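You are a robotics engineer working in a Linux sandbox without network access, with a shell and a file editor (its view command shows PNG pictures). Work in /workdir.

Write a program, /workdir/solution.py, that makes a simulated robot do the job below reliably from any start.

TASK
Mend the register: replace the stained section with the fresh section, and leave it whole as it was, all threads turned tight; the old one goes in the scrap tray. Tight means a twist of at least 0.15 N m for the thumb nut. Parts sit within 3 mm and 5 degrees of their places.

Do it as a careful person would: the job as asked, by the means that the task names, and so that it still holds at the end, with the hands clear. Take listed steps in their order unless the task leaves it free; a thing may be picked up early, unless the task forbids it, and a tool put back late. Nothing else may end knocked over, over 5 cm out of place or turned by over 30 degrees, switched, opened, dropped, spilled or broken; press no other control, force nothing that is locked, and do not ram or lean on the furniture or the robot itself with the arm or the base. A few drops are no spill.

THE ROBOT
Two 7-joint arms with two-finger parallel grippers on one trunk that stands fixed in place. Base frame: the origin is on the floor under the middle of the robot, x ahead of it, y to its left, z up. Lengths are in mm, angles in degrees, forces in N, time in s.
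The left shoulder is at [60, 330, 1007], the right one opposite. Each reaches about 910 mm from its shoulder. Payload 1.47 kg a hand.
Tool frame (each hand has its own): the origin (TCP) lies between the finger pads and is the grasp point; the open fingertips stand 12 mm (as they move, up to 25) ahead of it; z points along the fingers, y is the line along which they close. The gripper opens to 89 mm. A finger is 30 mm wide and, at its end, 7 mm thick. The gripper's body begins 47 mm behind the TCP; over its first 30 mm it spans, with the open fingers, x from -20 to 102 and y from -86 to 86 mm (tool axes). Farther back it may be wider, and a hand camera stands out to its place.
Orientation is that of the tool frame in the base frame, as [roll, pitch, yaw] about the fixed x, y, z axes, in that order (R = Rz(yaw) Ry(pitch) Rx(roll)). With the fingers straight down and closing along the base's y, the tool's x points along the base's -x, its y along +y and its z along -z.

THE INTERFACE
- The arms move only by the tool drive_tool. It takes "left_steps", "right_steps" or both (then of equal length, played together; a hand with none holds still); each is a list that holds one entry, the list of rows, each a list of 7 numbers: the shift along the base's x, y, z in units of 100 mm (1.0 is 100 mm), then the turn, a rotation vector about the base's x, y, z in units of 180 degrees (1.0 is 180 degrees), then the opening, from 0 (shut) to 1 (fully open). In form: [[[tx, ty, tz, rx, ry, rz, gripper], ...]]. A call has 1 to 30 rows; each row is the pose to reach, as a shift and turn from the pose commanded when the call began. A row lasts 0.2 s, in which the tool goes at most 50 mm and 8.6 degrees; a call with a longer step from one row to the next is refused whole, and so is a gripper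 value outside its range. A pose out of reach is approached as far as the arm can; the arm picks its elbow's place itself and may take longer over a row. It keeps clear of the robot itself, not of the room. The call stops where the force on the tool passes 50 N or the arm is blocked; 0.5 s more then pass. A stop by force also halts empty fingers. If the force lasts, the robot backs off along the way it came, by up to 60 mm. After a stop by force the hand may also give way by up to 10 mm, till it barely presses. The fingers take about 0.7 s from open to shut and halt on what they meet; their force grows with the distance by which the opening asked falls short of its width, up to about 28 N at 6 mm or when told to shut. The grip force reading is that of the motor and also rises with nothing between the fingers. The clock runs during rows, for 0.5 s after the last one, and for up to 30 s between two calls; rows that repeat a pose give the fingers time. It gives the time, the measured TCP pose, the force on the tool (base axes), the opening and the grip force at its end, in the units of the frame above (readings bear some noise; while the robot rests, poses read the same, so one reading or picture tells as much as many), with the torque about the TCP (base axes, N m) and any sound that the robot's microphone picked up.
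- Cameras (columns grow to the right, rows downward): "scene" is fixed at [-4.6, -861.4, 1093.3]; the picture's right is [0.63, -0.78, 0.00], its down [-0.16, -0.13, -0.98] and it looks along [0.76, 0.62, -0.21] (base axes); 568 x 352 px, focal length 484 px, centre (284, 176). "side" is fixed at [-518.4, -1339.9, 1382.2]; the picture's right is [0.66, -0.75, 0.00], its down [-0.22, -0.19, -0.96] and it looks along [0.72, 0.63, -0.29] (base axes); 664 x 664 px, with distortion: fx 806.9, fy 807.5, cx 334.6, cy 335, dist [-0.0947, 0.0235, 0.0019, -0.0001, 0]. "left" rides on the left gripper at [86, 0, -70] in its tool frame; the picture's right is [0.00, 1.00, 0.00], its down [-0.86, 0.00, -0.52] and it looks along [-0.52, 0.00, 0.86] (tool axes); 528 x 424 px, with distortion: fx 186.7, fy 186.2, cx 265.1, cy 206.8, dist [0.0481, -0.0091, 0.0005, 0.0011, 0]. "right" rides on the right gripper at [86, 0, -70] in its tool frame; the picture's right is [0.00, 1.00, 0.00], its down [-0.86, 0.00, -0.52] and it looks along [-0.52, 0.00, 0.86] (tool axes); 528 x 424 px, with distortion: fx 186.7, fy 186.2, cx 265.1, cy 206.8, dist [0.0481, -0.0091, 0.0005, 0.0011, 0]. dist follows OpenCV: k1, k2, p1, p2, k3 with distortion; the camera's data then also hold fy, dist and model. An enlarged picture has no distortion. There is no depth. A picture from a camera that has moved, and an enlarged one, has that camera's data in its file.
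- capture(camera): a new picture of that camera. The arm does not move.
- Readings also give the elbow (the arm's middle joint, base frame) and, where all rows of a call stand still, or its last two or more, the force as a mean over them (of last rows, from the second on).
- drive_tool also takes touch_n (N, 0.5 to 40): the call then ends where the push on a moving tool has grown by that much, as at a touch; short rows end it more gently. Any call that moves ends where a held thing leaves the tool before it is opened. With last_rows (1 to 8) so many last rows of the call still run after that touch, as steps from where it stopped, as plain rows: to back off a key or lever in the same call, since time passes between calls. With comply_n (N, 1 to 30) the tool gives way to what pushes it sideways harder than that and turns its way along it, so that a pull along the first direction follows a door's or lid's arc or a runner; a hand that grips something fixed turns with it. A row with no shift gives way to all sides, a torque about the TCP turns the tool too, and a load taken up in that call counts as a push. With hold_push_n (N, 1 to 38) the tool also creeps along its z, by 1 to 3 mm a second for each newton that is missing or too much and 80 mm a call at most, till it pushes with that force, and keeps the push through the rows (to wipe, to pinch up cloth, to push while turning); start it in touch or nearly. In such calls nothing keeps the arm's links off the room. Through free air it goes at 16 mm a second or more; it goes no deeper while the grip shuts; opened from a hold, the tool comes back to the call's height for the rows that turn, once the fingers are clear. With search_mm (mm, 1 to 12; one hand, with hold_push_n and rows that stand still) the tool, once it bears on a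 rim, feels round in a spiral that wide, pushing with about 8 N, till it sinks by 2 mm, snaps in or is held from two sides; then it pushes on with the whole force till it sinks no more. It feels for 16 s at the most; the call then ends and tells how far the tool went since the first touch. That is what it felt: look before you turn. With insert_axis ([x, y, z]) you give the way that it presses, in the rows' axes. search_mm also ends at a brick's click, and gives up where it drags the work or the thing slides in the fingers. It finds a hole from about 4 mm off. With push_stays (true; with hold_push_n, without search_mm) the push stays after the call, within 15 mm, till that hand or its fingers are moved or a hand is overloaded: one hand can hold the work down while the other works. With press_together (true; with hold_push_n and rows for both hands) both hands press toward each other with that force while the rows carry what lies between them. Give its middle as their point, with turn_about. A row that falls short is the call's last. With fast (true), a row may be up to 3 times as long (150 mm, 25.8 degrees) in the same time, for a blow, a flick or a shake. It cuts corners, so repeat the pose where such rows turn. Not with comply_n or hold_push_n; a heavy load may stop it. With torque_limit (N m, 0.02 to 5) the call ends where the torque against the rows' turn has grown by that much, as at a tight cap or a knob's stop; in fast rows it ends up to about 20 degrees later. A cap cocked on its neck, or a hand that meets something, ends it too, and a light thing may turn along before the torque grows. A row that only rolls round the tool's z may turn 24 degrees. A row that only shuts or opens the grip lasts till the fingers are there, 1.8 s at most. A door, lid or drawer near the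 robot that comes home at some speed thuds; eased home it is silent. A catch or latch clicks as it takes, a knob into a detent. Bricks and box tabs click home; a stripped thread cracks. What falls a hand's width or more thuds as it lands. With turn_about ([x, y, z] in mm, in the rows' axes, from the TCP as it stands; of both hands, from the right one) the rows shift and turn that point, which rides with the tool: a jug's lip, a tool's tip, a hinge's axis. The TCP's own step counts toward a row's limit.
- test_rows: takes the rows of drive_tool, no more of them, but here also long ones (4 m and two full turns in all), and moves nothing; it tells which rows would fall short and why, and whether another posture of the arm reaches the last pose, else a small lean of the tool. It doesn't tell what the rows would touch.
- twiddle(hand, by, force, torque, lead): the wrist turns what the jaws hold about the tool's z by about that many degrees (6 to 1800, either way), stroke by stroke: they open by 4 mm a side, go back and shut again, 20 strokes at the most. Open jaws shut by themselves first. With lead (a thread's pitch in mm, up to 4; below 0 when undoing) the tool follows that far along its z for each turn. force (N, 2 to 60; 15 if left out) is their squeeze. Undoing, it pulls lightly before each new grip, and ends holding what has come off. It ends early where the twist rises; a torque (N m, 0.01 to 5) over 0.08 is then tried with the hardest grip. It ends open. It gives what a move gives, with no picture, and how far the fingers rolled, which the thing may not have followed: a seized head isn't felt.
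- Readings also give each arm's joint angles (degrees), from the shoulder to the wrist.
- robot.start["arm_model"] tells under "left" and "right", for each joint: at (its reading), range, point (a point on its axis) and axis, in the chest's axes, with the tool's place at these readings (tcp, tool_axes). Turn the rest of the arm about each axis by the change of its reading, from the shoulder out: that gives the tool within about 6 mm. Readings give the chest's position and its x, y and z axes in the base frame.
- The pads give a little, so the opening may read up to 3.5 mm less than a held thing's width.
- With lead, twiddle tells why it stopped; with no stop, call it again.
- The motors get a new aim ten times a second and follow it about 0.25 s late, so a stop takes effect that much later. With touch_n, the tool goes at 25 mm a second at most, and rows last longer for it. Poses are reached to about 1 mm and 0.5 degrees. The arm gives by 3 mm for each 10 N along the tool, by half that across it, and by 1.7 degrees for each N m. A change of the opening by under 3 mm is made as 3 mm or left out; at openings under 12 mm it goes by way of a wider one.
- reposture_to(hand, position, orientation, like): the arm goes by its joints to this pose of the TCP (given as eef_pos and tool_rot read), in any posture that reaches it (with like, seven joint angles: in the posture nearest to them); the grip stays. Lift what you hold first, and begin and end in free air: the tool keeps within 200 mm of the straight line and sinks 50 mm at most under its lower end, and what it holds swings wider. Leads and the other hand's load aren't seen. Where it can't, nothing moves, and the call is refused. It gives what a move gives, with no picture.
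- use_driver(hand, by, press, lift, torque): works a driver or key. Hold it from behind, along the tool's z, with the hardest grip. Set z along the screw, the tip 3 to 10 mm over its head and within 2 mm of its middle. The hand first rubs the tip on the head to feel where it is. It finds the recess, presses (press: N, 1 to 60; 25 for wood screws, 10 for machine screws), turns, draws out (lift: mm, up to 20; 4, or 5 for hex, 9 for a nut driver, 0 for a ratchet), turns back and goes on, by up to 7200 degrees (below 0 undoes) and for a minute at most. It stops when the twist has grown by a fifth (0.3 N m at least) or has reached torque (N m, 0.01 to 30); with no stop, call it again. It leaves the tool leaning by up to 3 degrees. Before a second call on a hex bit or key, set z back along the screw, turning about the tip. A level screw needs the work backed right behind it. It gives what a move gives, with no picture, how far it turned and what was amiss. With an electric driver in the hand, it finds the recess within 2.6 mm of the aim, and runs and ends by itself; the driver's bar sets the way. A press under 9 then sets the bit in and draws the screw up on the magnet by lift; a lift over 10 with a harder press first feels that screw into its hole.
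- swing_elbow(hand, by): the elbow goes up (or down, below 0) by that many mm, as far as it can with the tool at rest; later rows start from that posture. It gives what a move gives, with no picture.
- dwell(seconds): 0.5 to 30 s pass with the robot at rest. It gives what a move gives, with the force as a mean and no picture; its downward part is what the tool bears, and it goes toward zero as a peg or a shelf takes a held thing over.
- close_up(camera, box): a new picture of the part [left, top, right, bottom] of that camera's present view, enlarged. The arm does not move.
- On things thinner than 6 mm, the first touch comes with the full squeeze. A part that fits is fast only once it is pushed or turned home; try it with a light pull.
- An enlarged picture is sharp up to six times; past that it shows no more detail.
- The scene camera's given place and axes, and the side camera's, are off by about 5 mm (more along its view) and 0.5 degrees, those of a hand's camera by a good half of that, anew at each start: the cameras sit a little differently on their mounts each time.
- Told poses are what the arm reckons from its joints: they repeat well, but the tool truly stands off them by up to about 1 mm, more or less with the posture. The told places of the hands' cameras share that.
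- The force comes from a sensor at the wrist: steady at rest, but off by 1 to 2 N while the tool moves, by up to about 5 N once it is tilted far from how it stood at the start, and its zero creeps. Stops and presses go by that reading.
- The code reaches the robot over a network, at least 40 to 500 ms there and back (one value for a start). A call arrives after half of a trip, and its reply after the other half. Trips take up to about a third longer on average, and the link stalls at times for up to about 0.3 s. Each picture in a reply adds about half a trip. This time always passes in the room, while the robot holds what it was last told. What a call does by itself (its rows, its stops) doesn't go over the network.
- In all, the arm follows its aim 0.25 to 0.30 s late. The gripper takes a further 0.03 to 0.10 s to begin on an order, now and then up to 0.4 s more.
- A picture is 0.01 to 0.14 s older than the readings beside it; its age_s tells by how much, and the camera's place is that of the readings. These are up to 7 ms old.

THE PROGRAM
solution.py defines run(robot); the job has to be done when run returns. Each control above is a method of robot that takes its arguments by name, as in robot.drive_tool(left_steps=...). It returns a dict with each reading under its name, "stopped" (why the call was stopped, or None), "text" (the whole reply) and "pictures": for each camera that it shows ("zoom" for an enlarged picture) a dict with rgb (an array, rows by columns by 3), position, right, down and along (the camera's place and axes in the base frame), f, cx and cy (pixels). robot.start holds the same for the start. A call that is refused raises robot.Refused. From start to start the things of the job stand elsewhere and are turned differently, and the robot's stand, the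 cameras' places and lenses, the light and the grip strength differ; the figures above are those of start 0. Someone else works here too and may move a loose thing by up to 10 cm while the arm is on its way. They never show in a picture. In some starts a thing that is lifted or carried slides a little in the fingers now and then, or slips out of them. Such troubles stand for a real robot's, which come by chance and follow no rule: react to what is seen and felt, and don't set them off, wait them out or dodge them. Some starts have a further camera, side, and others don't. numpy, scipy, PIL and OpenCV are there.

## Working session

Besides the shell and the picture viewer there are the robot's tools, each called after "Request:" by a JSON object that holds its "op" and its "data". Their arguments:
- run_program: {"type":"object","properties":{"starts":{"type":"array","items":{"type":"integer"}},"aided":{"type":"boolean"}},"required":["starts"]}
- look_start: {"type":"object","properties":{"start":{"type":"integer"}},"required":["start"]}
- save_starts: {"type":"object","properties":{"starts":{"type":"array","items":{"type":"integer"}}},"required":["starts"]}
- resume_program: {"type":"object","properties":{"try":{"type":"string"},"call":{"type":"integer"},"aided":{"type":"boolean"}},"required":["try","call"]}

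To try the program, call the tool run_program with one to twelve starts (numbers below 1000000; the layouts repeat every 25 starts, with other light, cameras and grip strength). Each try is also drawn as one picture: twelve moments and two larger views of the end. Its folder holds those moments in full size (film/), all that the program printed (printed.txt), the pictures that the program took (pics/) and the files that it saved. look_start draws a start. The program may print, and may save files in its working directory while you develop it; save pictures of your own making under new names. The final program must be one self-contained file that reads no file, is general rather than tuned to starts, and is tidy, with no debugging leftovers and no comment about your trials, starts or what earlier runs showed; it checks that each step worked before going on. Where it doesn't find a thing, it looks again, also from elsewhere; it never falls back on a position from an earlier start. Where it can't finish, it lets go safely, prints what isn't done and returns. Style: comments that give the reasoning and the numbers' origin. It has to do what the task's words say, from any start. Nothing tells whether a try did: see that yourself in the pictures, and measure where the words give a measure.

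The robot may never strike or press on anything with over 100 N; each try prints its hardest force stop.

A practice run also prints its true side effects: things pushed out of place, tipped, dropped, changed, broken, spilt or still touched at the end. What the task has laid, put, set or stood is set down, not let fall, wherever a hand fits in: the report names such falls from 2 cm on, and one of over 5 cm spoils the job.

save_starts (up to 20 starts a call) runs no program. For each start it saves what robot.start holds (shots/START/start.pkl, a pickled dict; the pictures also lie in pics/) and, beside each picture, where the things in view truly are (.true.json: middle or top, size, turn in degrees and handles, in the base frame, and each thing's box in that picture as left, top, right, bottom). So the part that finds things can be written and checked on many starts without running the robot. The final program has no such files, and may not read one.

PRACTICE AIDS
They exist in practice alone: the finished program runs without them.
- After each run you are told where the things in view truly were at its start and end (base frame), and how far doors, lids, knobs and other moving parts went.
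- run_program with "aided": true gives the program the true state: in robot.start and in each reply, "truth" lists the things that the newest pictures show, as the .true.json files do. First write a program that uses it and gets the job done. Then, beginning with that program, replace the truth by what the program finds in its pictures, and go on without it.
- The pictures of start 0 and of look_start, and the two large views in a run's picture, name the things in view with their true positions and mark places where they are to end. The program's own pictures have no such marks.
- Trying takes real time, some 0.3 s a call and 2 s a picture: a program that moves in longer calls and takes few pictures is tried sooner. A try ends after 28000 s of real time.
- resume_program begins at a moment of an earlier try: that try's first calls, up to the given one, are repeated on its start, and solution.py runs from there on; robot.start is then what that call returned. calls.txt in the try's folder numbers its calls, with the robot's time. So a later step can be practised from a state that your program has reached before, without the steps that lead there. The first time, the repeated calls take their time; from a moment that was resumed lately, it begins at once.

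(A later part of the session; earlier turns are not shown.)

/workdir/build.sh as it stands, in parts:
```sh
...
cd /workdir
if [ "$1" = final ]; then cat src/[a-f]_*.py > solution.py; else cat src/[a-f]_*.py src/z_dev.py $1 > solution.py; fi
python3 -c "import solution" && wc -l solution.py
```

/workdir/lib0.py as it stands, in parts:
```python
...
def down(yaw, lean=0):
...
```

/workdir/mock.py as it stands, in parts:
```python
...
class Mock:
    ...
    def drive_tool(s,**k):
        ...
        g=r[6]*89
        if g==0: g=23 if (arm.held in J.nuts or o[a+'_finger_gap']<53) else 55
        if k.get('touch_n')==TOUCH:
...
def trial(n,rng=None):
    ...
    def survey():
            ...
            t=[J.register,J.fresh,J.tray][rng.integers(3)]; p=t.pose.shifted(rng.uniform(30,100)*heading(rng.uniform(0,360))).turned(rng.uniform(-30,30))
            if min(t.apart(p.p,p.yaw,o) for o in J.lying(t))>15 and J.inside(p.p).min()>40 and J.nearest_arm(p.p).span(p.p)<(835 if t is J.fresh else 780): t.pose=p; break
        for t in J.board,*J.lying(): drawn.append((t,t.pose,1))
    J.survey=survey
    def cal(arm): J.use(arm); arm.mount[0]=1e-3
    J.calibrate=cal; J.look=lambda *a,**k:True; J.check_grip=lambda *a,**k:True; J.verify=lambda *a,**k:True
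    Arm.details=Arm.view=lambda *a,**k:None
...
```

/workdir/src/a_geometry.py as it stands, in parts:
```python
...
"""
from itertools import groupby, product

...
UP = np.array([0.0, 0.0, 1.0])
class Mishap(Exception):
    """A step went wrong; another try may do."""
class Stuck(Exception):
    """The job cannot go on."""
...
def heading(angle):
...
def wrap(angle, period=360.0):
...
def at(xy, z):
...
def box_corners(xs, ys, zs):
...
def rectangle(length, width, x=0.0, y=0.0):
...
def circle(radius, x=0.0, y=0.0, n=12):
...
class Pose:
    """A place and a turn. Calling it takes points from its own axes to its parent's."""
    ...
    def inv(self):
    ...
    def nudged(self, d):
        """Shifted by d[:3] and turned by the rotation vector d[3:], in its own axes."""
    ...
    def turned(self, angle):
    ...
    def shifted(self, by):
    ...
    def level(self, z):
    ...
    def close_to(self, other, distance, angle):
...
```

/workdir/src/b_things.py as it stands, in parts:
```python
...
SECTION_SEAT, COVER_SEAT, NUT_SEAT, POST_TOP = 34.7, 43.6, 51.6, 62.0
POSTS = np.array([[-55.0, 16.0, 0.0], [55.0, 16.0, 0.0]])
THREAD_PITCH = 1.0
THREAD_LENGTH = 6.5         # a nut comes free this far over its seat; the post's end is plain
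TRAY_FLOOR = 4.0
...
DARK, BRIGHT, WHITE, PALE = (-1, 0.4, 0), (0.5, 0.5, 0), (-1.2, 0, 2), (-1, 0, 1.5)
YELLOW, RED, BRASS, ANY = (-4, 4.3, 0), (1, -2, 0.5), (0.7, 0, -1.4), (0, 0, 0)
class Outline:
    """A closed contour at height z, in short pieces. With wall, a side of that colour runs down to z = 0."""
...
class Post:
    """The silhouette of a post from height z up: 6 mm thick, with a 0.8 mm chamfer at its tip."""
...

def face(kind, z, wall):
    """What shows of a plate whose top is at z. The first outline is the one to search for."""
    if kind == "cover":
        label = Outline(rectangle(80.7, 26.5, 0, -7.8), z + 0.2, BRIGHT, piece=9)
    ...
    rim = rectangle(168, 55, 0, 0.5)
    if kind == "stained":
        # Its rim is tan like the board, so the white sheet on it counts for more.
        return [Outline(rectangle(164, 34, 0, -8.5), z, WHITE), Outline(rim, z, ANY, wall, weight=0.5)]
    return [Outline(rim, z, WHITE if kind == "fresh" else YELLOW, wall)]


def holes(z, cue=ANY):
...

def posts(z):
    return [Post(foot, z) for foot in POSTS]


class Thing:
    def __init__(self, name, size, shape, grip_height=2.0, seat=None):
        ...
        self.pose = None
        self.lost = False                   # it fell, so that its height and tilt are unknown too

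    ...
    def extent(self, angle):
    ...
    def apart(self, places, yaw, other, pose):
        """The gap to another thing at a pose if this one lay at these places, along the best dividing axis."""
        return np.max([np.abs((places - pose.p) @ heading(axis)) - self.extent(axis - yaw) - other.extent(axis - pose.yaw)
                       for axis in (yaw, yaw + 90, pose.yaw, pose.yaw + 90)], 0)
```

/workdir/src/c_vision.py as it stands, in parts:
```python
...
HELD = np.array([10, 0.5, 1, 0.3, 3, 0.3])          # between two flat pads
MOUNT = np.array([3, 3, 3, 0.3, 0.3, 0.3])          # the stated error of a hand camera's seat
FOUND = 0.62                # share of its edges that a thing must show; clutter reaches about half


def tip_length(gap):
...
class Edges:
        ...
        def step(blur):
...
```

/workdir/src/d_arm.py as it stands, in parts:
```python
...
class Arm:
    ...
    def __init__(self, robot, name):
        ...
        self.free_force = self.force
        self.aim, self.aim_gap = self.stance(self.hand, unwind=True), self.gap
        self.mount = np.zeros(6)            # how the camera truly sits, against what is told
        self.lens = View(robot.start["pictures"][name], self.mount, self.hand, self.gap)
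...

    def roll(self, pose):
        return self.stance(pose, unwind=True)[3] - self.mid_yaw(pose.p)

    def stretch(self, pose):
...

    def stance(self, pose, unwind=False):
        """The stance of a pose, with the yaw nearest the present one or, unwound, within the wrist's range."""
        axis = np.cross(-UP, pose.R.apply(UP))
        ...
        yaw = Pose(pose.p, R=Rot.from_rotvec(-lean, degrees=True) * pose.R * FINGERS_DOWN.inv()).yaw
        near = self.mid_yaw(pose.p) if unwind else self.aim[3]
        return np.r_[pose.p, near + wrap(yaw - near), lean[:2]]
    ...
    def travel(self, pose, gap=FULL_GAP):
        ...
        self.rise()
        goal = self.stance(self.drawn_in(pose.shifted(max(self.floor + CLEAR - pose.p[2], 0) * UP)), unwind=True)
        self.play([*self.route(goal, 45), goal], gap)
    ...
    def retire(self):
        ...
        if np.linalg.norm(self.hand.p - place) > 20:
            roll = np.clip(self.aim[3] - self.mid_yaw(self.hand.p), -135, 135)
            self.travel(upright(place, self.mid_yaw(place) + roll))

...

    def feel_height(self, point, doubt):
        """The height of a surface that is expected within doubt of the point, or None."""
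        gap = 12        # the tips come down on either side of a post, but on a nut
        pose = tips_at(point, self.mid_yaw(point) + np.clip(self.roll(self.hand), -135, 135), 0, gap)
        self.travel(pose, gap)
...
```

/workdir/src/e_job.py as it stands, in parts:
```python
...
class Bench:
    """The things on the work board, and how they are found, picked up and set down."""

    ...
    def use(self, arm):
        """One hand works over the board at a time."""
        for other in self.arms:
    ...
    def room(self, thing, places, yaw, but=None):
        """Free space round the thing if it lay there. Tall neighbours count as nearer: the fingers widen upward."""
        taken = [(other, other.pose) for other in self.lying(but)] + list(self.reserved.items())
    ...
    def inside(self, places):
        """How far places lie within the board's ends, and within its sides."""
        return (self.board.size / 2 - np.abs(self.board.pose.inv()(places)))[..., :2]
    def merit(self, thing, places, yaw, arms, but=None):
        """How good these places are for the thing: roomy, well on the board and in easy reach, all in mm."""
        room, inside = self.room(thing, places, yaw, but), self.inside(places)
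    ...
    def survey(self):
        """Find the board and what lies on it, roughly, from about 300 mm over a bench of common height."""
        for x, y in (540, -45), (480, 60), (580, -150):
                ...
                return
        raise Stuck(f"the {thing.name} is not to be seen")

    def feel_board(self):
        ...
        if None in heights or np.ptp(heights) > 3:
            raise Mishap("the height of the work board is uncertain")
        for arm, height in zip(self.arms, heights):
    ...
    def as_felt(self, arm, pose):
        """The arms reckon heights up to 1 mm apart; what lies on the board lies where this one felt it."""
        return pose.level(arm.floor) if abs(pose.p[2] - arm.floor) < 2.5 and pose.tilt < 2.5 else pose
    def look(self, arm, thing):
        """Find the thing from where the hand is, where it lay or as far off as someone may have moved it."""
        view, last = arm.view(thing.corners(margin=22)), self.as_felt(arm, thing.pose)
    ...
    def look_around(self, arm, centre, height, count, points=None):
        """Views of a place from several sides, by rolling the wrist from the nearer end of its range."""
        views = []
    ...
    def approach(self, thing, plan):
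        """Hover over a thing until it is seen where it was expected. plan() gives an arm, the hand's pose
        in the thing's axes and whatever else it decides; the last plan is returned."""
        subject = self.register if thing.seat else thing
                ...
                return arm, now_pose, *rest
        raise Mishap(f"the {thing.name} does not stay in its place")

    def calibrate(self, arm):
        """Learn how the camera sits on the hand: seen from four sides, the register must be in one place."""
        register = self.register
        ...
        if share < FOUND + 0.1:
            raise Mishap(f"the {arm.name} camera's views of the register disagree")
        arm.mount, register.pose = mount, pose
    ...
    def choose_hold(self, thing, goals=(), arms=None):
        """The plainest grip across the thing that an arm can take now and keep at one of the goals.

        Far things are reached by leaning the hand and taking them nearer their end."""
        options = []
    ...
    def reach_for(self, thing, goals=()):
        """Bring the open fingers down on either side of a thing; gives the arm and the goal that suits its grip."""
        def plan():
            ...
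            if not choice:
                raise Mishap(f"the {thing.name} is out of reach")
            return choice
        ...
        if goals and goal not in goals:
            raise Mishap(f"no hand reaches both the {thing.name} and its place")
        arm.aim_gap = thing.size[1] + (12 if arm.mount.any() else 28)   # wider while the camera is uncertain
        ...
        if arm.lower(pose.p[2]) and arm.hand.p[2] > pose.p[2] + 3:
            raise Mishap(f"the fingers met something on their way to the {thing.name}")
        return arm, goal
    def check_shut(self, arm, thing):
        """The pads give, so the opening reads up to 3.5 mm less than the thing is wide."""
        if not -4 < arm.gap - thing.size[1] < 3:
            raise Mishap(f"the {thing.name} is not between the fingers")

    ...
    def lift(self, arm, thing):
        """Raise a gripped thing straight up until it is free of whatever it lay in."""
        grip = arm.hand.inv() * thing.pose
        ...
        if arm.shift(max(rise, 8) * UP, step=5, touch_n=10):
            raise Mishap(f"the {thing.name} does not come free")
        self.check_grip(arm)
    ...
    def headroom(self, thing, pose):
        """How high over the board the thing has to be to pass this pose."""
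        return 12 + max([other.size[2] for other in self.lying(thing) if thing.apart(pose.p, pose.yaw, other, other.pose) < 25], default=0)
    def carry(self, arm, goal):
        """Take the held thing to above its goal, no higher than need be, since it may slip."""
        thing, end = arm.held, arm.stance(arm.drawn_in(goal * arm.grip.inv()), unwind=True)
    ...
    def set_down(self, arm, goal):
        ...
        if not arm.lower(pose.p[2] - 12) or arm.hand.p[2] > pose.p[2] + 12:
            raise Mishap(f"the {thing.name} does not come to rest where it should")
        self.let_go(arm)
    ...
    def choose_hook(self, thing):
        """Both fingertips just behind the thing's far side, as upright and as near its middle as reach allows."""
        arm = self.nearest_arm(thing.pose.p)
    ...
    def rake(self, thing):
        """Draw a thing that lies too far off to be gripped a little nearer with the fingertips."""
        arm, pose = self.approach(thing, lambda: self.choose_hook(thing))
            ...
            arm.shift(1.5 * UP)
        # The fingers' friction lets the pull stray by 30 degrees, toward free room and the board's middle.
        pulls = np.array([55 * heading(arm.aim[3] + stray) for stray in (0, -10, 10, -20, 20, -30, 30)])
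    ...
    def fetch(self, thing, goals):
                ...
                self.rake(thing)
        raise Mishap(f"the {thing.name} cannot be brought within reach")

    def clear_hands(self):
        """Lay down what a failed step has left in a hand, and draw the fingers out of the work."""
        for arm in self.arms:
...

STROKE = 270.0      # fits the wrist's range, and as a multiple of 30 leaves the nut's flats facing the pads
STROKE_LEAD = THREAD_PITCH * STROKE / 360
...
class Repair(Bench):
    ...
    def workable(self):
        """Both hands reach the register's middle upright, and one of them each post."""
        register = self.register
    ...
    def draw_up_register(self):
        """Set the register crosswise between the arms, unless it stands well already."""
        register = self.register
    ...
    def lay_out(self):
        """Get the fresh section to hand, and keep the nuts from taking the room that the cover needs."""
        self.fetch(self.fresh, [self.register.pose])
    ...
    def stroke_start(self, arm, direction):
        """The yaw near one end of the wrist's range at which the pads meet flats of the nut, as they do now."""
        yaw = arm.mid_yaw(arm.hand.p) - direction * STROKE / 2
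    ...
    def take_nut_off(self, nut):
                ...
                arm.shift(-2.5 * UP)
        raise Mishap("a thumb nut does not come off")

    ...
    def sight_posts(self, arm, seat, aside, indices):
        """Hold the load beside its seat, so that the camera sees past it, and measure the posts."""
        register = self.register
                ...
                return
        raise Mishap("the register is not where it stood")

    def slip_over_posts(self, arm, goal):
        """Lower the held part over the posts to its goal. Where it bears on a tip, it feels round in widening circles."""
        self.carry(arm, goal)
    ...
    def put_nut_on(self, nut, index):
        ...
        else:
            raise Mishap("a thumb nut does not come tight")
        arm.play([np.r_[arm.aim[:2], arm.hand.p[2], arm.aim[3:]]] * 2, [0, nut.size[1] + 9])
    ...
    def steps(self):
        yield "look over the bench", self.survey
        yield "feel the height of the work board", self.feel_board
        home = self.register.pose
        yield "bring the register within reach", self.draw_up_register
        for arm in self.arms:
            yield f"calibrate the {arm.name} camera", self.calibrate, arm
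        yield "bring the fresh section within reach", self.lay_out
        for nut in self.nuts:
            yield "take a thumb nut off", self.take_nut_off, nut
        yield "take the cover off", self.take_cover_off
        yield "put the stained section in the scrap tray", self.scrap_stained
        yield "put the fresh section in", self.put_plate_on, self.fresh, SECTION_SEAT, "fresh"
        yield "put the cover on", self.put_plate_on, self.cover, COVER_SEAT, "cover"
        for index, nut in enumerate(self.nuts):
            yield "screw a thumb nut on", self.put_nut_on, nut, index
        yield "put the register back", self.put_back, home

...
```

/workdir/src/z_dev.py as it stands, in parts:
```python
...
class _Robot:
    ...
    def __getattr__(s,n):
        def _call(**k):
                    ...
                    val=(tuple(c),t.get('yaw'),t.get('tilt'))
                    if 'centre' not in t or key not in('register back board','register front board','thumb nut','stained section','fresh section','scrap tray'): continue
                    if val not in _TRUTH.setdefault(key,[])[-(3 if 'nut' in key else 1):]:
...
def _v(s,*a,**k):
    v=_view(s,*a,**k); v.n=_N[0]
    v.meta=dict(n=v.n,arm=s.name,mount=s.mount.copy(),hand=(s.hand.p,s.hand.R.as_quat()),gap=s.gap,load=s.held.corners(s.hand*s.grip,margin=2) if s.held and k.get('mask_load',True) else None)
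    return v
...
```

```bash
cd /workdir && cp -r src old/src_010 && python3 - <<'E'
import re
def sub(f,pairs):
    s=open(f).read()
    for a,b in pairs:
        assert s.count(a)==1,(f,a,s.count(a))
        s=s.replace(a,b)
    open(f,'w').write(s)
sub('src/b_things.py',[
('def face(kind, z, wall):','def face(name, z, wall):'),
('if kind == "cover":','if name == "cover":'),
('if kind == "stained":','if name == "stained section":'),
('WHITE if kind == "fresh" else','WHITE if name == "fresh section" else'),
('''def posts(z):
    return [Post(foot, z) for foot in POSTS]


''',''),
('''        return np.max([np.abs((places - pose.p) @ heading(axis)) - self.extent(axis - yaw) - other.extent(axis - pose.yaw)
                       for axis''','''        return np.max([np.abs((places - pose.p) @ heading(axis))
                       - self.extent(axis - yaw) - other.extent(axis - pose.yaw)
                       for axis'''),
('self.lost = False                   # it fell, so that its height and tilt are unknown too','self.lost = False                   # it is not at that pose any more, and may lie on something'),
])
sub('src/d_arm.py',[
('''        self.aim, self.aim_gap = self.stance(self.hand, unwind=True), self.gap
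''','''        # The last joint tells which way the wrist is wound: it reads about 45 at mid_yaw.
        roll = self.side * (robot.start[name + "_joint angles"][6] - 45)
        self.aim, self.aim_gap = self.stance(self.hand, roll), self.gap
'''),
('''    def roll(self, pose):
        return self.stance(pose, unwind=True)[3] - self.mid_yaw(pose.p)
''','''    def roll(self, pose=None):
        """How far from there the wrist would be rolled at a pose, or is now."""
        stance = self.stance(pose, roll=0) if pose else self.aim
        return stance[3] - self.mid_yaw(stance[:3])

    def easy_yaw(self, p):
        """The yaw at a place that leaves the wrist as it is, but off the ends of its range."""
        return self.mid_yaw(p) + np.clip(self.roll(), -135, 135)
'''),
('''    def stance(self, pose, unwind=False):
        """The stance of a pose, with the yaw nearest the present one or, unwound, within the wrist's range."""''',
'''    def stance(self, pose, roll=None):
        """The stance of a pose, with the yaw nearest the present one or else nearest this roll of the wrist."""'''),
('near = self.mid_yaw(pose.p) if unwind else self.aim[3]','near = self.aim[3] if roll is None else self.mid_yaw(pose.p) + roll'),
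('0) * UP)), unwind=True)','0) * UP)), roll=0)'),
('''            roll = np.clip(self.aim[3] - self.mid_yaw(self.hand.p), -135, 135)
            self.travel(upright(place, self.mid_yaw(place) + roll))''','''            self.travel(upright(place, self.easy_yaw(place)))'''),
('self.mid_yaw(point) + np.clip(self.roll(self.hand), -135, 135), 0, gap)','self.easy_yaw(point), 0, gap)'),
('''    def feel_height(self''','''    def press(self, force):
        """Push down on what is gripped. The push stays through later rows."""
        self.play([self.aim] * 3, hold_push_n=force)

    def relax(self):
        """Stop pushing on what is gripped, so that the hand does not jump when it lets go."""
        for _ in range(4):
            self.move(self.hand)
            self.adopt()
            if np.linalg.norm(self.force - self.free_force) < TOUCH:
                return

    def weigh(self):
        """The downward force on the hand, as a mean at rest."""
        self.play([self.aim] * 5)
        return -self.force[2]

    def feel_height(self'''),
])
E
cat > src/e_bench.py <<'E'
# --------------------------------------------------------------------------- the bench

TRIES = 6
EASY_SPAN = 675.0           # from the shoulder: an upright hand works here with 35 mm to spare
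STRAY = 130.0               # how far to look for a thing that someone may have moved by 100 mm


def room(thing, places, yaw, others):
    """Free space round the thing if it lay there. Tall neighbours count as nearer: the fingers widen upward."""
    return np.min([thing.apart(places, yaw, other, pose) - other.size[2] / 4 for other, pose in others], 0)


class Bench:
    """The things on the work board, and how they are found, picked up and set down."""

    def __init__(self, robot):
        self.robot = robot
        self.arms = [Arm(robot, "right"), Arm(robot, "left")]
        self.board = Thing("work board", (620, 330, 0), [Outline(rectangle(620, 330), 0, PALE, piece=40)])
        self.tray = Thing("scrap tray", (220, 100, 25), [Outline(rectangle(220, 100), 25, RED, RED)])
        self.register = Thing("register", (170, 56, POST_TOP), [])
        self.cover = Thing("cover", (170, 56, 8), face("cover", 8, DARK) + holes(8))
        self.stained = Thing("stained section", (168, 55, 9), face("stained section", 9, ANY) + holes(9))
        self.fresh = Thing("fresh section", (168, 55, 9), face("fresh section", 9, ANY) + holes(9, (0, 0, -1)))
        # A nut has twelve flats, 23.2 mm across. Held 3 mm up, the fingertips stay off the cover.
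        nut_shape = [Outline(circle(11.6), 11, ANY, BRASS), Outline(circle(3.3, n=8), 11, ANY)]
        self.nuts = [Thing("thumb nut", (24, 24, 11), nut_shape, 3, Pose(at(foot, NUT_SEAT))) for foot in POSTS]
        self.things = [self.register, self.tray, self.fresh, self.cover, self.stained, *self.nuts]
        self.posts = []
        self.reseat(self.stained, Pose(SECTION_SEAT * UP))
        self.reseat(self.cover, Pose(COVER_SEAT * UP))
        self.reserved = {}      # places kept free for things that are yet to be laid there
        self.blocked = []       # poses on the way to which the fingers have met something

    def reseat(self, part, seat):
        """Note a part's seat in the register, or None, and what follows for how the register looks and is held."""
        part.seat = seat
        name, top = next(((plate.name, plate.seat.p[2] + plate.size[2])
                          for plate in (self.cover, self.stained, self.fresh) if plate.seat),
                         ("yellow section", SECTION_SEAT))
        self.posts = [Post(foot, top) for foot in POSTS]
        self.register.shape = face(name, top, DARK) + [post for post, nut in zip(self.posts, self.nuts) if not nut.seat]
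        # Unless both nuts hold it together, it has to be taken by its back board.
        self.register.grip_height = 30 if all(nut.seat for nut in self.nuts) else 2

    def use(self, arm):
        """One hand works over the board at a time."""
        for other in self.arms:
            if other is not arm:
                other.retire()
        return arm

    def nearest_arm(self, p):
        return min(self.arms, key=lambda arm: arm.span(p))

    # ---- room

    def lying(self, *but):
        """The things that lie by themselves, each with its pose."""
        return [(thing, thing.pose) for thing in self.things if thing.pose and not thing.seat and thing not in but]

    def inside(self, places):
        """How far places lie within the board's ends, and within its sides."""
        return (self.board.size / 2 - np.abs(self.board.pose.inv()(places)))[..., :2]

    def merit(self, thing, places, yaw, arms, but=None):
        """How good these places are for the thing: roomy, well on the board and in easy reach, all in mm."""
        taken = self.lying(thing, but) + [item for item in self.reserved.items() if item[0] is not thing]
        space, inside = room(thing, places, yaw, taken), self.inside(places)
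        extents = [thing.extent(self.board.pose.yaw + turn - yaw) for turn in (0, 90)]
        overhang = np.maximum(np.add(extents, 5) - inside, 0).sum(-1)
        tipping = np.maximum(25 - inside.min(-1), 0)
        too_far = np.array([np.maximum(arm.span(places) - EASY_SPAN, 0) for arm in arms])
        return (np.minimum(space, 20) + 0.5 * np.minimum(space, 40) - 0.3 * overhang - 5 * tipping
                - np.sum(0.3 * too_far + 3 * np.clip(too_far - 25, 0, 30), 0))

    def free_place(self, thing, near, yaws, arms, but=None):
        """The best pose on a grid over the board, and its merit; among equals, the nearest and the first yaw."""
        places = self.board.pose(box_corners(*(np.arange(-half, half, 5) for half in self.board.size[:2] / 2), [0]))
        merits = np.array([self.merit(thing, places, yaw, arms, but) - 0.3 * k for k, yaw in enumerate(yaws)])
        merits -= 0.06 * np.linalg.norm((places - near)[:, :2], axis=1)
        k, best = np.unravel_index(np.argmax(merits), merits.shape)
        return Pose(places[best], yaws[k]), merits[k, best]

    # ---- finding

    def survey(self):
        """Find the board and what lies on it, roughly, from about 300 mm over a bench of common height."""
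        eyes = {}
        for x, y in (540, -45), (480, 60), (580, -150):
            for arm in sorted(self.arms, key=lambda arm: -arm.side * y):
                place = np.array([x, y + 155 * arm.side, 1030.0])
                # With the wrist near the end of its range, the camera looks ahead past the fingers.
                arm.travel(hand_pose(np.r_[place, arm.azimuth(place) + 28 * arm.side, 0, -14]))
            views = [arm.view() for arm in self.arms]
            for thing in self.board, self.register, self.tray, self.fresh:
                if thing in eyes:
                    continue
                # The two cameras do not agree yet, so each is asked alone.
                pose, share, view = max(((*self.spot_from_afar(view, thing), view) for view in views),
                                        key=lambda found: found[1])
                if share < FOUND:
                    break
                thing.pose, eyes[thing] = pose, view.camera.p
            else:
                return self.feel_board(eyes)
        raise Mishap(f"the {thing.name} is not to be seen")

    def spot_from_afar(self, view, thing):
        if thing is self.board:     # somewhere within the arms' reach, at a table's height
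            return spot([view], thing.shape, box_corners([720], [-60], range(710, 791, 20)), 250, LEVEL)
        return spot([view], thing.shape, [self.board.pose.p], 400, LEVEL, lambda pose: self.inside(pose.p).min() > -40)

    def feel_board(self, eyes):
        """Each hand touches a bare place; if they disagree, one has come down on something else.
        The things are then brought to that height along the lines from the eyes that saw them."""
        heights = []
        for arm in self.arms:
            place = self.free_place(self.nuts[0], self.board.pose.p + [-100, 70 * arm.side, 0], [0], [arm])[0].p
            arm.floor = place[2]
            heights.append(self.use(arm).feel_height(place, 25))
        if None in heights or np.ptp(heights) > 3:
            raise Mishap("the height of the work board is uncertain")
        for arm, height in zip(self.arms, heights):
            arm.floor = height
        for thing, eye in eyes.items():
            sight = thing.pose(thing.shape[0].z * UP) - eye
            thing.pose = thing.pose.shifted(sight / sight[2] * (np.mean(heights) - thing.pose.p[2]))

    def as_felt(self, arm, pose):
        """The arms reckon heights up to 1 mm apart; what lies on the board lies where this one felt it."""
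        return pose.level(arm.floor) if abs(pose.p[2] - arm.floor) < 2.5 and pose.tilt < 2.5 else pose

    def spot_near(self, views, thing, centres, radius, give=FLAT):
        """Search on and by the board, but not where the thing's twin or some other thing is known to be."""
        taken = [pose for _, pose in self.lying(thing, self.register, self.tray)]
        taken += [self.register.pose * nut.seat for nut in self.nuts if nut.seat and thing in self.nuts]
        return spot(views, thing.shape, centres, radius, give, lambda pose: self.inside(pose.p).min() > -120
                    and all(np.linalg.norm((pose.p - other.p)[:2]) > 20 for other in taken))

    def look(self, arm, thing):
        """Find the thing from where the hand is, where it lay or as far off as someone may have moved it."""
        view, last = arm.view(thing.corners(margin=22)), self.as_felt(arm, thing.pose)
        pose, share = fit([view], thing.shape, last, 10)
        reversed_pose, reversed_share = fit([view], thing.shape, pose.turned(180))
        if reversed_share > share + 0.08:
            pose, share = reversed_pose, reversed_share
        if share < SURE:
            other, other_share = self.spot_near([arm.view()], thing, [last.p], STRAY)
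            if other_share > share and not other.close_to(pose, 3, 360 if thing in self.nuts else 3):
                pose = other
            share = max(share, other_share)
        if share >= FOUND:
            thing.pose = pose
        return share >= FOUND

    def glance(self, arm, but):
        """Note if someone has moved one of the other things in view."""
        view = arm.view()
        for thing, last in self.lying(but):
            if not thing.lost and fit([view], thing.shape, last, 8)[1] < FOUND:
                pose, share = self.spot_near([view], thing, [last.p], STRAY)
                if share >= SURE:
                    thing.pose = pose

    def look_around(self, arm, centre, height, count, points=None):
        """Views of a place from several sides, by rolling the wrist from the nearer end of its range."""
        views = []
        for roll in np.linspace(-135, 135, count) * (1 if arm.roll() < 0 else -1):
            yaw = arm.mid_yaw(centre) + roll
            arm.travel(upright(at(centre, arm.floor + height) + 25 * heading(yaw), yaw))
            views.append(arm.view(points))
        return views

    def search(self, thing):
        """Look for a thing first where it was last, then over either half of the board and over its middle."""
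        places = [thing.pose.p, *self.board.pose([[-160, 0, 0], [160, 0, 0], [0, 0, 0]])]
        for _ in range(len(places) + 1):
            place = places.pop(0)
            arm = self.use(self.nearest_arm(place))
            views = self.look_around(arm, place, 190, 3)
            pose, share = self.spot_near(views, thing, [at(place, arm.floor)], 200)
            # It may also have fallen onto another thing, or onto the table 9 mm under the board.
            levels = [at(place, arm.floor + height) for height in range(-9, int(POST_TOP), 12)]
            raised, raised_share = self.spot_near(views, thing, levels, 200, LEVEL if thing in self.nuts else FALLEN)
            if raised_share > share + 0.06:
                pose, share = raised, raised_share
            if share < FOUND:
                places.append(place)
            elif np.linalg.norm((pose.p - place)[:2]) > 70:     # too far off to be measured well
                places.insert(0, pose.p)
            else:
                thing.pose, thing.lost = self.as_felt(arm, pose), False
                return
        raise Mishap(f"the {thing.name} is not to be seen")

    def approach(self, thing, plan):
        """Hover over a thing until it is seen where it was expected. plan() gives an arm, the hand's pose
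        in the thing's axes and whatever else it decides; the last plan is returned, with that pose in base axes."""
        subject = self.register if thing.seat else thing

        def planned():
            if thing.seat:
                thing.pose = self.register.pose * thing.seat
            arm, hold, *rest = plan()
            return arm, thing.pose * hold, rest

        for _ in range(5):
            if subject.lost:
                self.search(subject)
            arm, pose, rest = planned()
            self.use(arm).travel(pose.nudged([0, 0, -60, 0, 0, 0]).shifted(30 * UP))
            self.glance(arm, subject)
            if not self.look(arm, subject):
                self.search(subject)
                self.use(arm).travel(pose.shifted(90 * UP))
            now_arm, now_pose, rest = planned()
            if now_arm is arm and now_pose.close_to(pose, 12, 10):
                return arm, now_pose, *rest
        raise Mishap(f"the {thing.name} does not stay in its place")

    def calibrate(self, arm):
        """Learn how the camera sits on the hand: seen from four sides, the register must be in one place."""
        register = self.register
        self.approach(register, lambda: self.overhead(arm, register))
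        views = self.look_around(arm, register.pose.p, 140, 4, register.corners(margin=18))
        alone = [fit([view], register.shape, register.pose, 14)[0] for view in views]
        pose = Pose(np.mean([one.p for one in alone], 0), alone[0].yaw)
        mount = arm.mount.copy()
        mount[:3] += np.mean([view.camera.R.inv().apply(pose.p - one.p) for view, one in zip(views, alone)], 0)
        for _ in range(2):
            pose, share = fit(views, register.shape, pose, mount=mount)
        if share < SURE or not all(one.close_to(pose, 14, 4) for one in alone):
            raise Mishap(f"the {arm.name} camera's views of the register disagree")
        arm.mount, register.pose = mount, pose

    # ---- handling

    def overhead(self, arm, thing):
        """A plan for only looking at a thing: the hand upright and lengthwise over it."""
        holds = [upright(50 * UP, turn) for turn in (0, 180)]
        return arm, min(holds, key=lambda hold: abs(arm.roll(thing.pose * hold) - np.clip(arm.roll(), -60, 60)))

    def choose_hold(self, thing, goals=()):
        """The plainest grip across the thing that an arm can take now and keep at one of the goals.

        Far things are reached by leaning the hand, and far or hemmed-in ones by taking them nearer an end."""
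        options = []
        turns, alongs = (range(0, 360, 30), [0]) if thing in self.nuts else ((0, 180), range(-40, 41, 20))
        fingers = Thing("open fingers", (34, thing.size[1] + 28, 0), [])
        among_others = thing.pose.p[2] < self.board.pose.p[2] + self.tray.size[2]
        for turn, along, lean in product(turns, alongs, range(-10, 31, 5)):
            hold = tips_at(np.array([along, 0, thing.grip_height]), turn, lean, thing.size[1])
            pose = thing.pose * hold
            cost = 12 * abs(lean) + 0.3 * lean ** 2 + 5 * abs(along)
            cost += 150 * sum(pose.close_to(other, 10, 20) for other in self.blocked)
            if among_others:
                cost -= 10 * min(room(fingers, thing.pose([along, 0, 0]), pose.yaw, self.lying(thing)), 0)
            for arm, goal in product(self.arms, goals or [thing.pose]):
                stretch = max(arm.stretch(pose), arm.stretch(goal * hold))
                if stretch <= STRETCH_LIMIT:
                    rolls = np.array([arm.roll(pose), arm.roll(goal * hold)])
                    strain = max(stretch - 590, 0) + 2 * np.maximum(np.abs(rolls) - 150, 0).sum()
                    way = np.linalg.norm(pose.p - arm.hand.p) + abs(rolls[0] - arm.roll())
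                    options.append((cost + strain + 0.05 * way, arm, hold, goal))
        return min(options, key=lambda option: option[0])[1:] if options else None

    def reach_for(self, thing, goals=()):
        """Bring the open fingers down on either side of a thing; gives the arm and the goal that suits its grip."""
        def plan():
            choice = self.choose_hold(thing, goals) or self.choose_hold(thing)
            if not choice:
                raise Mishap(f"the {thing.name} is out of reach")
            return choice

        arm, pose, goal = self.approach(thing, plan)
        if goals and goal not in goals:
            raise Mishap(f"no hand reaches both the {thing.name} and its place")
        arm.aim_gap = thing.size[1] + (12 if arm.mount.any() else 28)   # wider while the camera is uncertain
        arm.settle(pose.shifted((thing.size[2] - thing.grip_height + 12) * UP), 0.6)
        if arm.lower(pose.p[2]) and arm.hand.p[2] > pose.p[2] + 3:
            self.blocked.append(pose)
            raise Mishap(f"the fingers met something on their way to the {thing.name}")
        return arm, goal

    def check_shut(self, arm, thing):
        """The pads give, so the opening reads up to 3.5 mm less than the thing is wide."""
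        if not -4 < arm.gap - thing.size[1] < 3:
            raise Mishap(f"the {thing.name} is not between the fingers")

    def pick(self, thing, goals=()):
        arm, goal = self.reach_for(thing, goals)
        arm.fingers(0)
        self.check_shut(arm, thing)
        self.lift(arm, thing)
        return arm, goal

    def lift(self, arm, thing):
        """Raise a gripped thing straight up until it is free of whatever it lay in."""
        grip = arm.hand.inv() * thing.pose
        # The pads have centred it between them and turned it square to them.
        askew = wrap(grip.yaw, 30 if thing in self.nuts else 180)
        arm.grip = Pose(grip.p * [1, 0, 1], R=Rot.from_euler("z", -askew, degrees=True) * grip.R)
        arm.held = thing
        self.reseat(thing, None)
        rise = arm.floor + self.headroom(thing, thing.pose) - thing.corners()[:, 2].min()
        # The heaviest thing, the register, weighs under 3 N; much more means that it has caught.
        if arm.shift(max(rise, 8) * UP, step=5, touch_n=10):
            raise Mishap(f"the {thing.name} does not come free")
        self.check_grip(arm)

    def check_grip(self, arm):
        """See how the thing lies in the fingers, in which it may have slid. This takes a calibrated camera."""
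        if not arm.mount.any():
            return
        thing, expected = arm.held, arm.hand * arm.grip
        view = arm.view(thing.corners(expected, margin=20), mask_load=False)
        give = FLAT if thing in self.nuts else HELD
        best_share = FOUND
        for slide, droop in product((0, -12, 12, -24, 24), (0,) if thing in self.nuts else (0, -12, 12)):
            pose, _ = fit([view], thing.shape, expected.nudged([slide, 0, 0, 0, droop, 0]), 6, give)
            pose, share = fit([view], thing.shape, pose, 0, give)
            if share >= best_share:
                arm.grip, best_share = arm.hand.inv() * pose, share
            if share >= SURE:
                return

    def headroom(self, thing, pose):
        """How high over the board the thing has to be to pass this pose."""
        near = [other for other, place in self.lying(thing) if thing.apart(pose.p, pose.yaw, other, place) < 25]
        return 12 + max((other.size[2] for other in near), default=0)

    def carry(self, arm, goal):
        """Take the held thing to above its goal, no higher than need be, since it may slip."""
        thing, end = arm.held, arm.stance(arm.drawn_in(goal * arm.grip.inv()), roll=0)
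        end[2] = arm.aim[2]
        stances = [arm.aim, *arm.route(end, 30)]
        poses = [hand_pose(stance) * arm.grip for stance in stances]
        hang = end[2] - min(thing.corners(pose)[:, 2].min() for pose in poses)
        needs = [arm.floor + hang + self.headroom(thing, pose) for pose in poses]
        for height, leg in groupby(zip(np.maximum(needs[:-1], needs[1:]), stances[1:]), key=lambda row: row[0]):
            if abs(height - arm.aim[2]) > 3:
                arm.shift((height - arm.aim[2]) * UP, step=20)
            arm.play([np.r_[stance[:2], arm.aim[2], stance[3:]] for _, stance in leg])

    def let_go(self, arm):
        thing, arm.held = arm.held, None
        thing.pose = arm.hand * arm.grip
        self.reserved.pop(thing, None)
        arm.fingers(thing.size[1] + 9)      # the tray has room for little more
        arm.rise()

    def set_down(self, arm, goal):
        """Lower the held thing until it is felt to bear, only then open, and see that it lies there."""
        thing, goal = arm.held, self.as_felt(arm, goal)
        self.carry(arm, goal)
        self.check_grip(arm)
        pose = goal * arm.grip.inv()
        arm.settle(Pose(at(pose.p, arm.aim[2]), R=pose.R), 1.0)
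        if not arm.lower(pose.p[2] - 12) or arm.hand.p[2] > pose.p[2] + 12:
            raise Mishap(f"the {thing.name} does not come to rest where it should")
        self.let_go(arm)
        thing.lost = abs(thing.pose.p[2] - goal.p[2]) > 4
        thing.pose = thing.pose.level(goal.p[2])
        if thing.lost or not self.look(arm, thing):
            thing.lost = True
            self.search(thing)

    def park(self, arm, arms=()):
        """Lay the held thing on a free place within reach of this arm and those."""
        now = arm.hand * arm.grip
        widest = 0 if arm.held in self.nuts else 90 if np.hypot(*arm.aim[4:]) < 12 else 30
        turns = [turn for turn in sorted(range(-widest, widest + 1, 15), key=abs)
                 if turn == 0 or abs(arm.roll() + turn) < 155]
        self.set_down(arm, self.free_place(arm.held, now.p, now.yaw + np.array(turns), {arm, *arms})[0])

    def shift_to(self, thing, goals):
        """Move a thing to one of these places on the board, unless something has been put there meanwhile."""
        arm, goal = self.pick(thing, goals)
        if min(thing.apart(goal.p, goal.yaw, *other) for other in self.lying(thing)) < 5:
            raise Mishap(f"the place for the {thing.name} is taken")
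        self.set_down(arm, goal)

    def choose_hook(self, thing):
        """Both fingertips just behind the thing's far side, as upright and as near its middle as reach allows."""
        arm = self.nearest_arm(thing.pose.p)
        far = -np.sign(thing.pose.inv()(arm.shoulder)[1])
        length, width, height = thing.size
        options = []
        for lean, along in product(range(15, 56, 5), np.linspace(-0.33, 0.33, 9) * length):
            # The leaning fingers have to pass the thing's upper edge on their way down.
            behind = width / 2 + 3 + (height - 3) * np.tan(np.radians(lean)) + 15 * np.cos(np.radians(lean))
            hook = tips_at(np.array([along, far * behind, 3.0]), -90 * far, lean, 0.28 * length)
            options.append((30 * max(arm.stretch(thing.pose * hook) - STRETCH_LIMIT, 0) + lean + abs(along), hook))
        return arm, min(options, key=lambda option: option[0])[1]

    def rake(self, thing):
        """Draw a thing that lies too far off to be gripped a little nearer with the fingertips."""
        arm, pose = self.approach(thing, lambda: self.choose_hook(thing))
        arm.aim_gap = 0.28 * thing.size[0]
        arm.settle(pose.shifted((thing.size[2] + 10) * UP), 1.0)
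        if arm.lower(pose.p[2]):
            arm.shift(1.5 * UP)
        # The fingers' friction lets the pull stray by 30 degrees, toward free room and the board's middle.
        pulls = np.array([55 * heading(arm.aim[3] + stray) for stray in (0, -10, 10, -20, 20, -30, 30)])
        pull = pulls[np.argmax(self.merit(thing, thing.pose.p + pulls, thing.pose.yaw, [arm]))]
        start = arm.hand.p
        arm.shift(pull, step=5, touch_n=8)
        thing.pose = thing.pose.shifted(at(arm.hand.p - start, 0))
        arm.shift(-0.08 * pull + 6 * UP)
        arm.rise()

    def fetch(self, thing, goals, lean=0):
        """Bring a loose thing to where a hand that leans no more than this can take it to one of the goals."""
        for _ in range(8):
            if thing.lost:
                self.search(thing)
            choice = self.choose_hold(thing, goals)
            if choice and choice[1].tilt > 179 - lean:
                return
            if self.choose_hold(thing):
                arm, _ = self.pick(thing)
                reaches = arm.span(goals[0].p) < EASY_SPAN + 30
                self.park(arm, [] if reaches else [self.nearest_arm(goals[0].p)])
            else:
                self.rake(thing)
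        raise Mishap(f"the {thing.name} cannot be brought within reach")

    # ---- setbacks

    def clear_hands(self):
        """Lay down what a failed step has left in a hand, and draw the fingers out of the work."""
        for arm in self.arms:
            if arm.held:
                self.park(arm)
            elif arm.aim_gap == 0:
                arm.fingers(arm.gap + 9)
            arm.rise()

    def persist(self, step, *arguments):
        for _ in range(TRIES):
            try:
                self.clear_hands()
                return step(*arguments)
            except (Mishap, self.robot.Refused) as mishap:
                reason = str(mishap)
                print(f"Setback: {reason}.")
        raise Stuck(reason)

    def withdraw(self):
        """Leave with empty hands. A thing that cannot be laid on a free place is lowered where it is."""
        with suppress(Mishap, self.robot.Refused):
            self.clear_hands()
        for arm in self.arms:
            with suppress(Mishap, self.robot.Refused):
                if arm.held:
                    arm.lower(arm.floor)
                    self.let_go(arm)
                arm.retire()


E
rm src/e_job.py
cat > src/f_job.py <<'E'
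# --------------------------------------------------------------------------- the job

STROKE = 270.0      # fits the wrist's range, and as a multiple of 30 leaves the nut's flats facing the pads
SEATED = 0.08       # twist that tells a seated nut from a running one: four times the sensor's noise
TIGHT = 0.28        # the 0.15 asked for, with room for the sensor's error under load
HOLD_DOWN = 12.0    # left alone, the register turns with the nut from 0.15 on; this push is over four times its weight


class Repair(Bench):
    def __init__(self, robot):
        super().__init__(robot)
        self.home = None    # where the register stood before it was moved

    def post(self, index, z):
        return self.register.pose(at(POSTS[index], z))

    # ---- laying out

    def workable(self):
        """Both hands reach the register's middle upright, and one of them each post."""
        pose = self.register.pose
        return (all(arm.span(pose.p) < EASY_SPAN + 30 for arm in self.arms)
                and all(self.nearest_arm(p).span(p) < EASY_SPAN + 25 for p in pose(POSTS))
                and self.inside(pose(POSTS)).min() > 15 and pose.close_to(pose.level(self.board.pose.p[2]), 3, 3))

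    def draw_up_register(self):
        """Set the register crosswise between the arms, unless it stands well already."""
        register = self.register
        if register.lost:
            self.search(register)
        if self.workable():
            return
        self.approach(register, lambda: self.overhead(self.nearest_arm(register.pose.p), register))
        self.home = self.home or register.pose
        crosswise = register.pose.yaw + wrap(90 - register.pose.yaw, 180)
        wishes = register, at((600, 0), 0), crosswise + np.array([0, -15, 15]), self.arms
        goal, merit = self.free_place(*wishes)
        best, best_merit = self.free_place(*wishes, but=self.fresh)
        if merit < best_merit - 20:         # the fresh section lies on the only good place
            goal = self.reserved[register] = best
            self.park(self.pick(self.fresh)[0])
        self.fetch(register, [goal], lean=30)
        self.shift_to(register, [goal])

    def place_for_cover(self):
        pose = self.register.pose
        yaws = pose.yaw + np.array(sorted(range(-75, 91, 15), key=abs))
        places = [self.free_place(self.cover, pose.p, yaws, [arm]) for arm in self.arms]
        return max(places, key=lambda found: found[1])[0]

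    def lay_out(self):
        """Get the fresh section to hand, and keep the nuts from taking the room that the cover needs."""
        self.fetch(self.fresh, [self.register.pose])
        self.reserved[self.cover] = self.place_for_cover()

    def put_back(self):
        """Return the register to where it stood, or just beside that if the tray has come too near."""
        register = self.register
        if register.lost:
            self.search(register)
        if self.home:
            shifts = box_corners(*[range(-30, 31, 5)] * 2, [0])
            space = room(register, self.home.p + shifts, self.home.yaw, self.lying(register))
            goal = self.home.shifted(shifts[np.argmax(np.minimum(space, 5) - 0.1 * np.linalg.norm(shifts, axis=1))])
            if not register.pose.close_to(goal, 15, 10):
                self.fetch(register, [goal], lean=30)
                self.shift_to(register, [goal])

    # ---- turning the nuts

    def stroke_start(self, arm, direction):
        """The yaw near one end of the wrist's range at which the pads meet flats of the nut, as they do now."""
        yaw = arm.mid_yaw(arm.hand.p) - direction * STROKE / 2
        return yaw + wrap(arm.aim[3] - yaw, 30)

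    def regrip(self, arm, nut, axis, direction):
        """Open, roll the wrist back for a stroke in this direction about the axis, and shut on the nut again."""
        height = arm.floor + nut.seat.p[2] + nut.grip_height + tip_length(nut.size[1])
        goal = np.r_[at(axis, height), self.stroke_start(arm, direction), 0, 0]
        stances = [arm.aim, *arm.route(goal, 5), goal]
        arm.play(stances, [nut.size[1] + 9] * (len(stances) - 1) + [0])
        self.check_shut(arm, nut)

    def turn_nut(self, arm, nut, by, step=22.5, sink=0.0, **options):
        """Roll the wrist with the nut, following the thread sink mm too low; tells whether a limit ended it."""
        rows, start = int(np.ceil(abs(by) / step)), arm.aim - [0, 0, sink, 0, 0, 0]
        screw = np.array([0, 0, THREAD_PITCH / 360, 1, 0, 0])
        stopped = arm.play([start + screw * by * (k + 1) / rows for k in range(rows)], **options)
        nut.seat.p[2] = np.clip(nut.seat.p[2] + screw[2] * (arm.aim[3] - start[3]), NUT_SEAT, NUT_FREE)
        return stopped

    def wrench_nut(self, arm, nut, by, step, **options):
        """Turn a seated nut while pushing the register down on the board, so that it does not turn along."""
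        arm.press(HOLD_DOWN)
        stopped = self.turn_nut(arm, nut, by, step, **options)
        arm.relax()
        return stopped

    def feel_nut(self, nut):
        """Feel how high the nut sits on its post, if it is there."""
        arm, _ = self.approach(nut, lambda: self.overhead(self.nearest_arm(nut.pose.p), nut))
        top = arm.feel_height(at(nut.pose.p, arm.floor + NUT_SEAT + nut.size[2]), 9)
        nut.lost = top is None
        self.reseat(nut, None if nut.lost else nut.seat.level(top - arm.floor - nut.size[2]))

    # ---- taking apart

    def take_nut_off(self, nut):
        if nut.seat:
            self.draw_up_register()
            self.unscrew(nut)
        elif nut.lost:
            self.search(nut)
        if nut.pose.p[2] > self.board.pose.p[2] + 3:    # it has fallen onto something
            self.park(self.pick(nut)[0])

    def unscrew(self, nut):
        arm, _ = self.reach_for(nut)
        tare = arm.weigh()
        self.regrip(arm, nut, nut.pose.p, 1)
        self.wrench_nut(arm, nut, STROKE, 15)
        axis = arm.hand.p                   # the push drags the register a little
        for _ in range(16):
            self.regrip(arm, nut, axis, 1)
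            self.turn_nut(arm, nut, STROKE)
            if nut.seat.p[2] >= NUT_FREE:
                # A free nut weighs 0.35 N; one that still holds lifts the register's end with over 1.6 N.
                arm.shift(3 * UP)
                if arm.weigh() - tare < 1.1:
                    nut.pose = Pose(arm.hand((tip_length(arm.gap) + nut.grip_height) * UP), arm.aim[3])
                    self.lift(arm, nut)
                    return self.park(arm)
                arm.shift(-3 * UP)
        raise Mishap("a thumb nut does not come off")

    def take_cover_off(self):
        cover = self.cover
        self.draw_up_register()
        if cover.lost:
            self.search(cover)
        if cover.seat or room(cover, cover.pose.p, cover.pose.yaw, self.lying(cover)) < 5:
            place = self.place_for_cover()
            self.shift_to(cover, [place, place.turned(180)])

    def scrapped(self):
        corners = self.tray.pose.inv()(self.stained.corners())
        return np.all(np.abs(corners) < self.tray.size * [0.5, 0.5, 1])

    def scrap_stained(self):
        stained, tray = self.stained, self.tray
        if stained.lost:
            self.search(stained)
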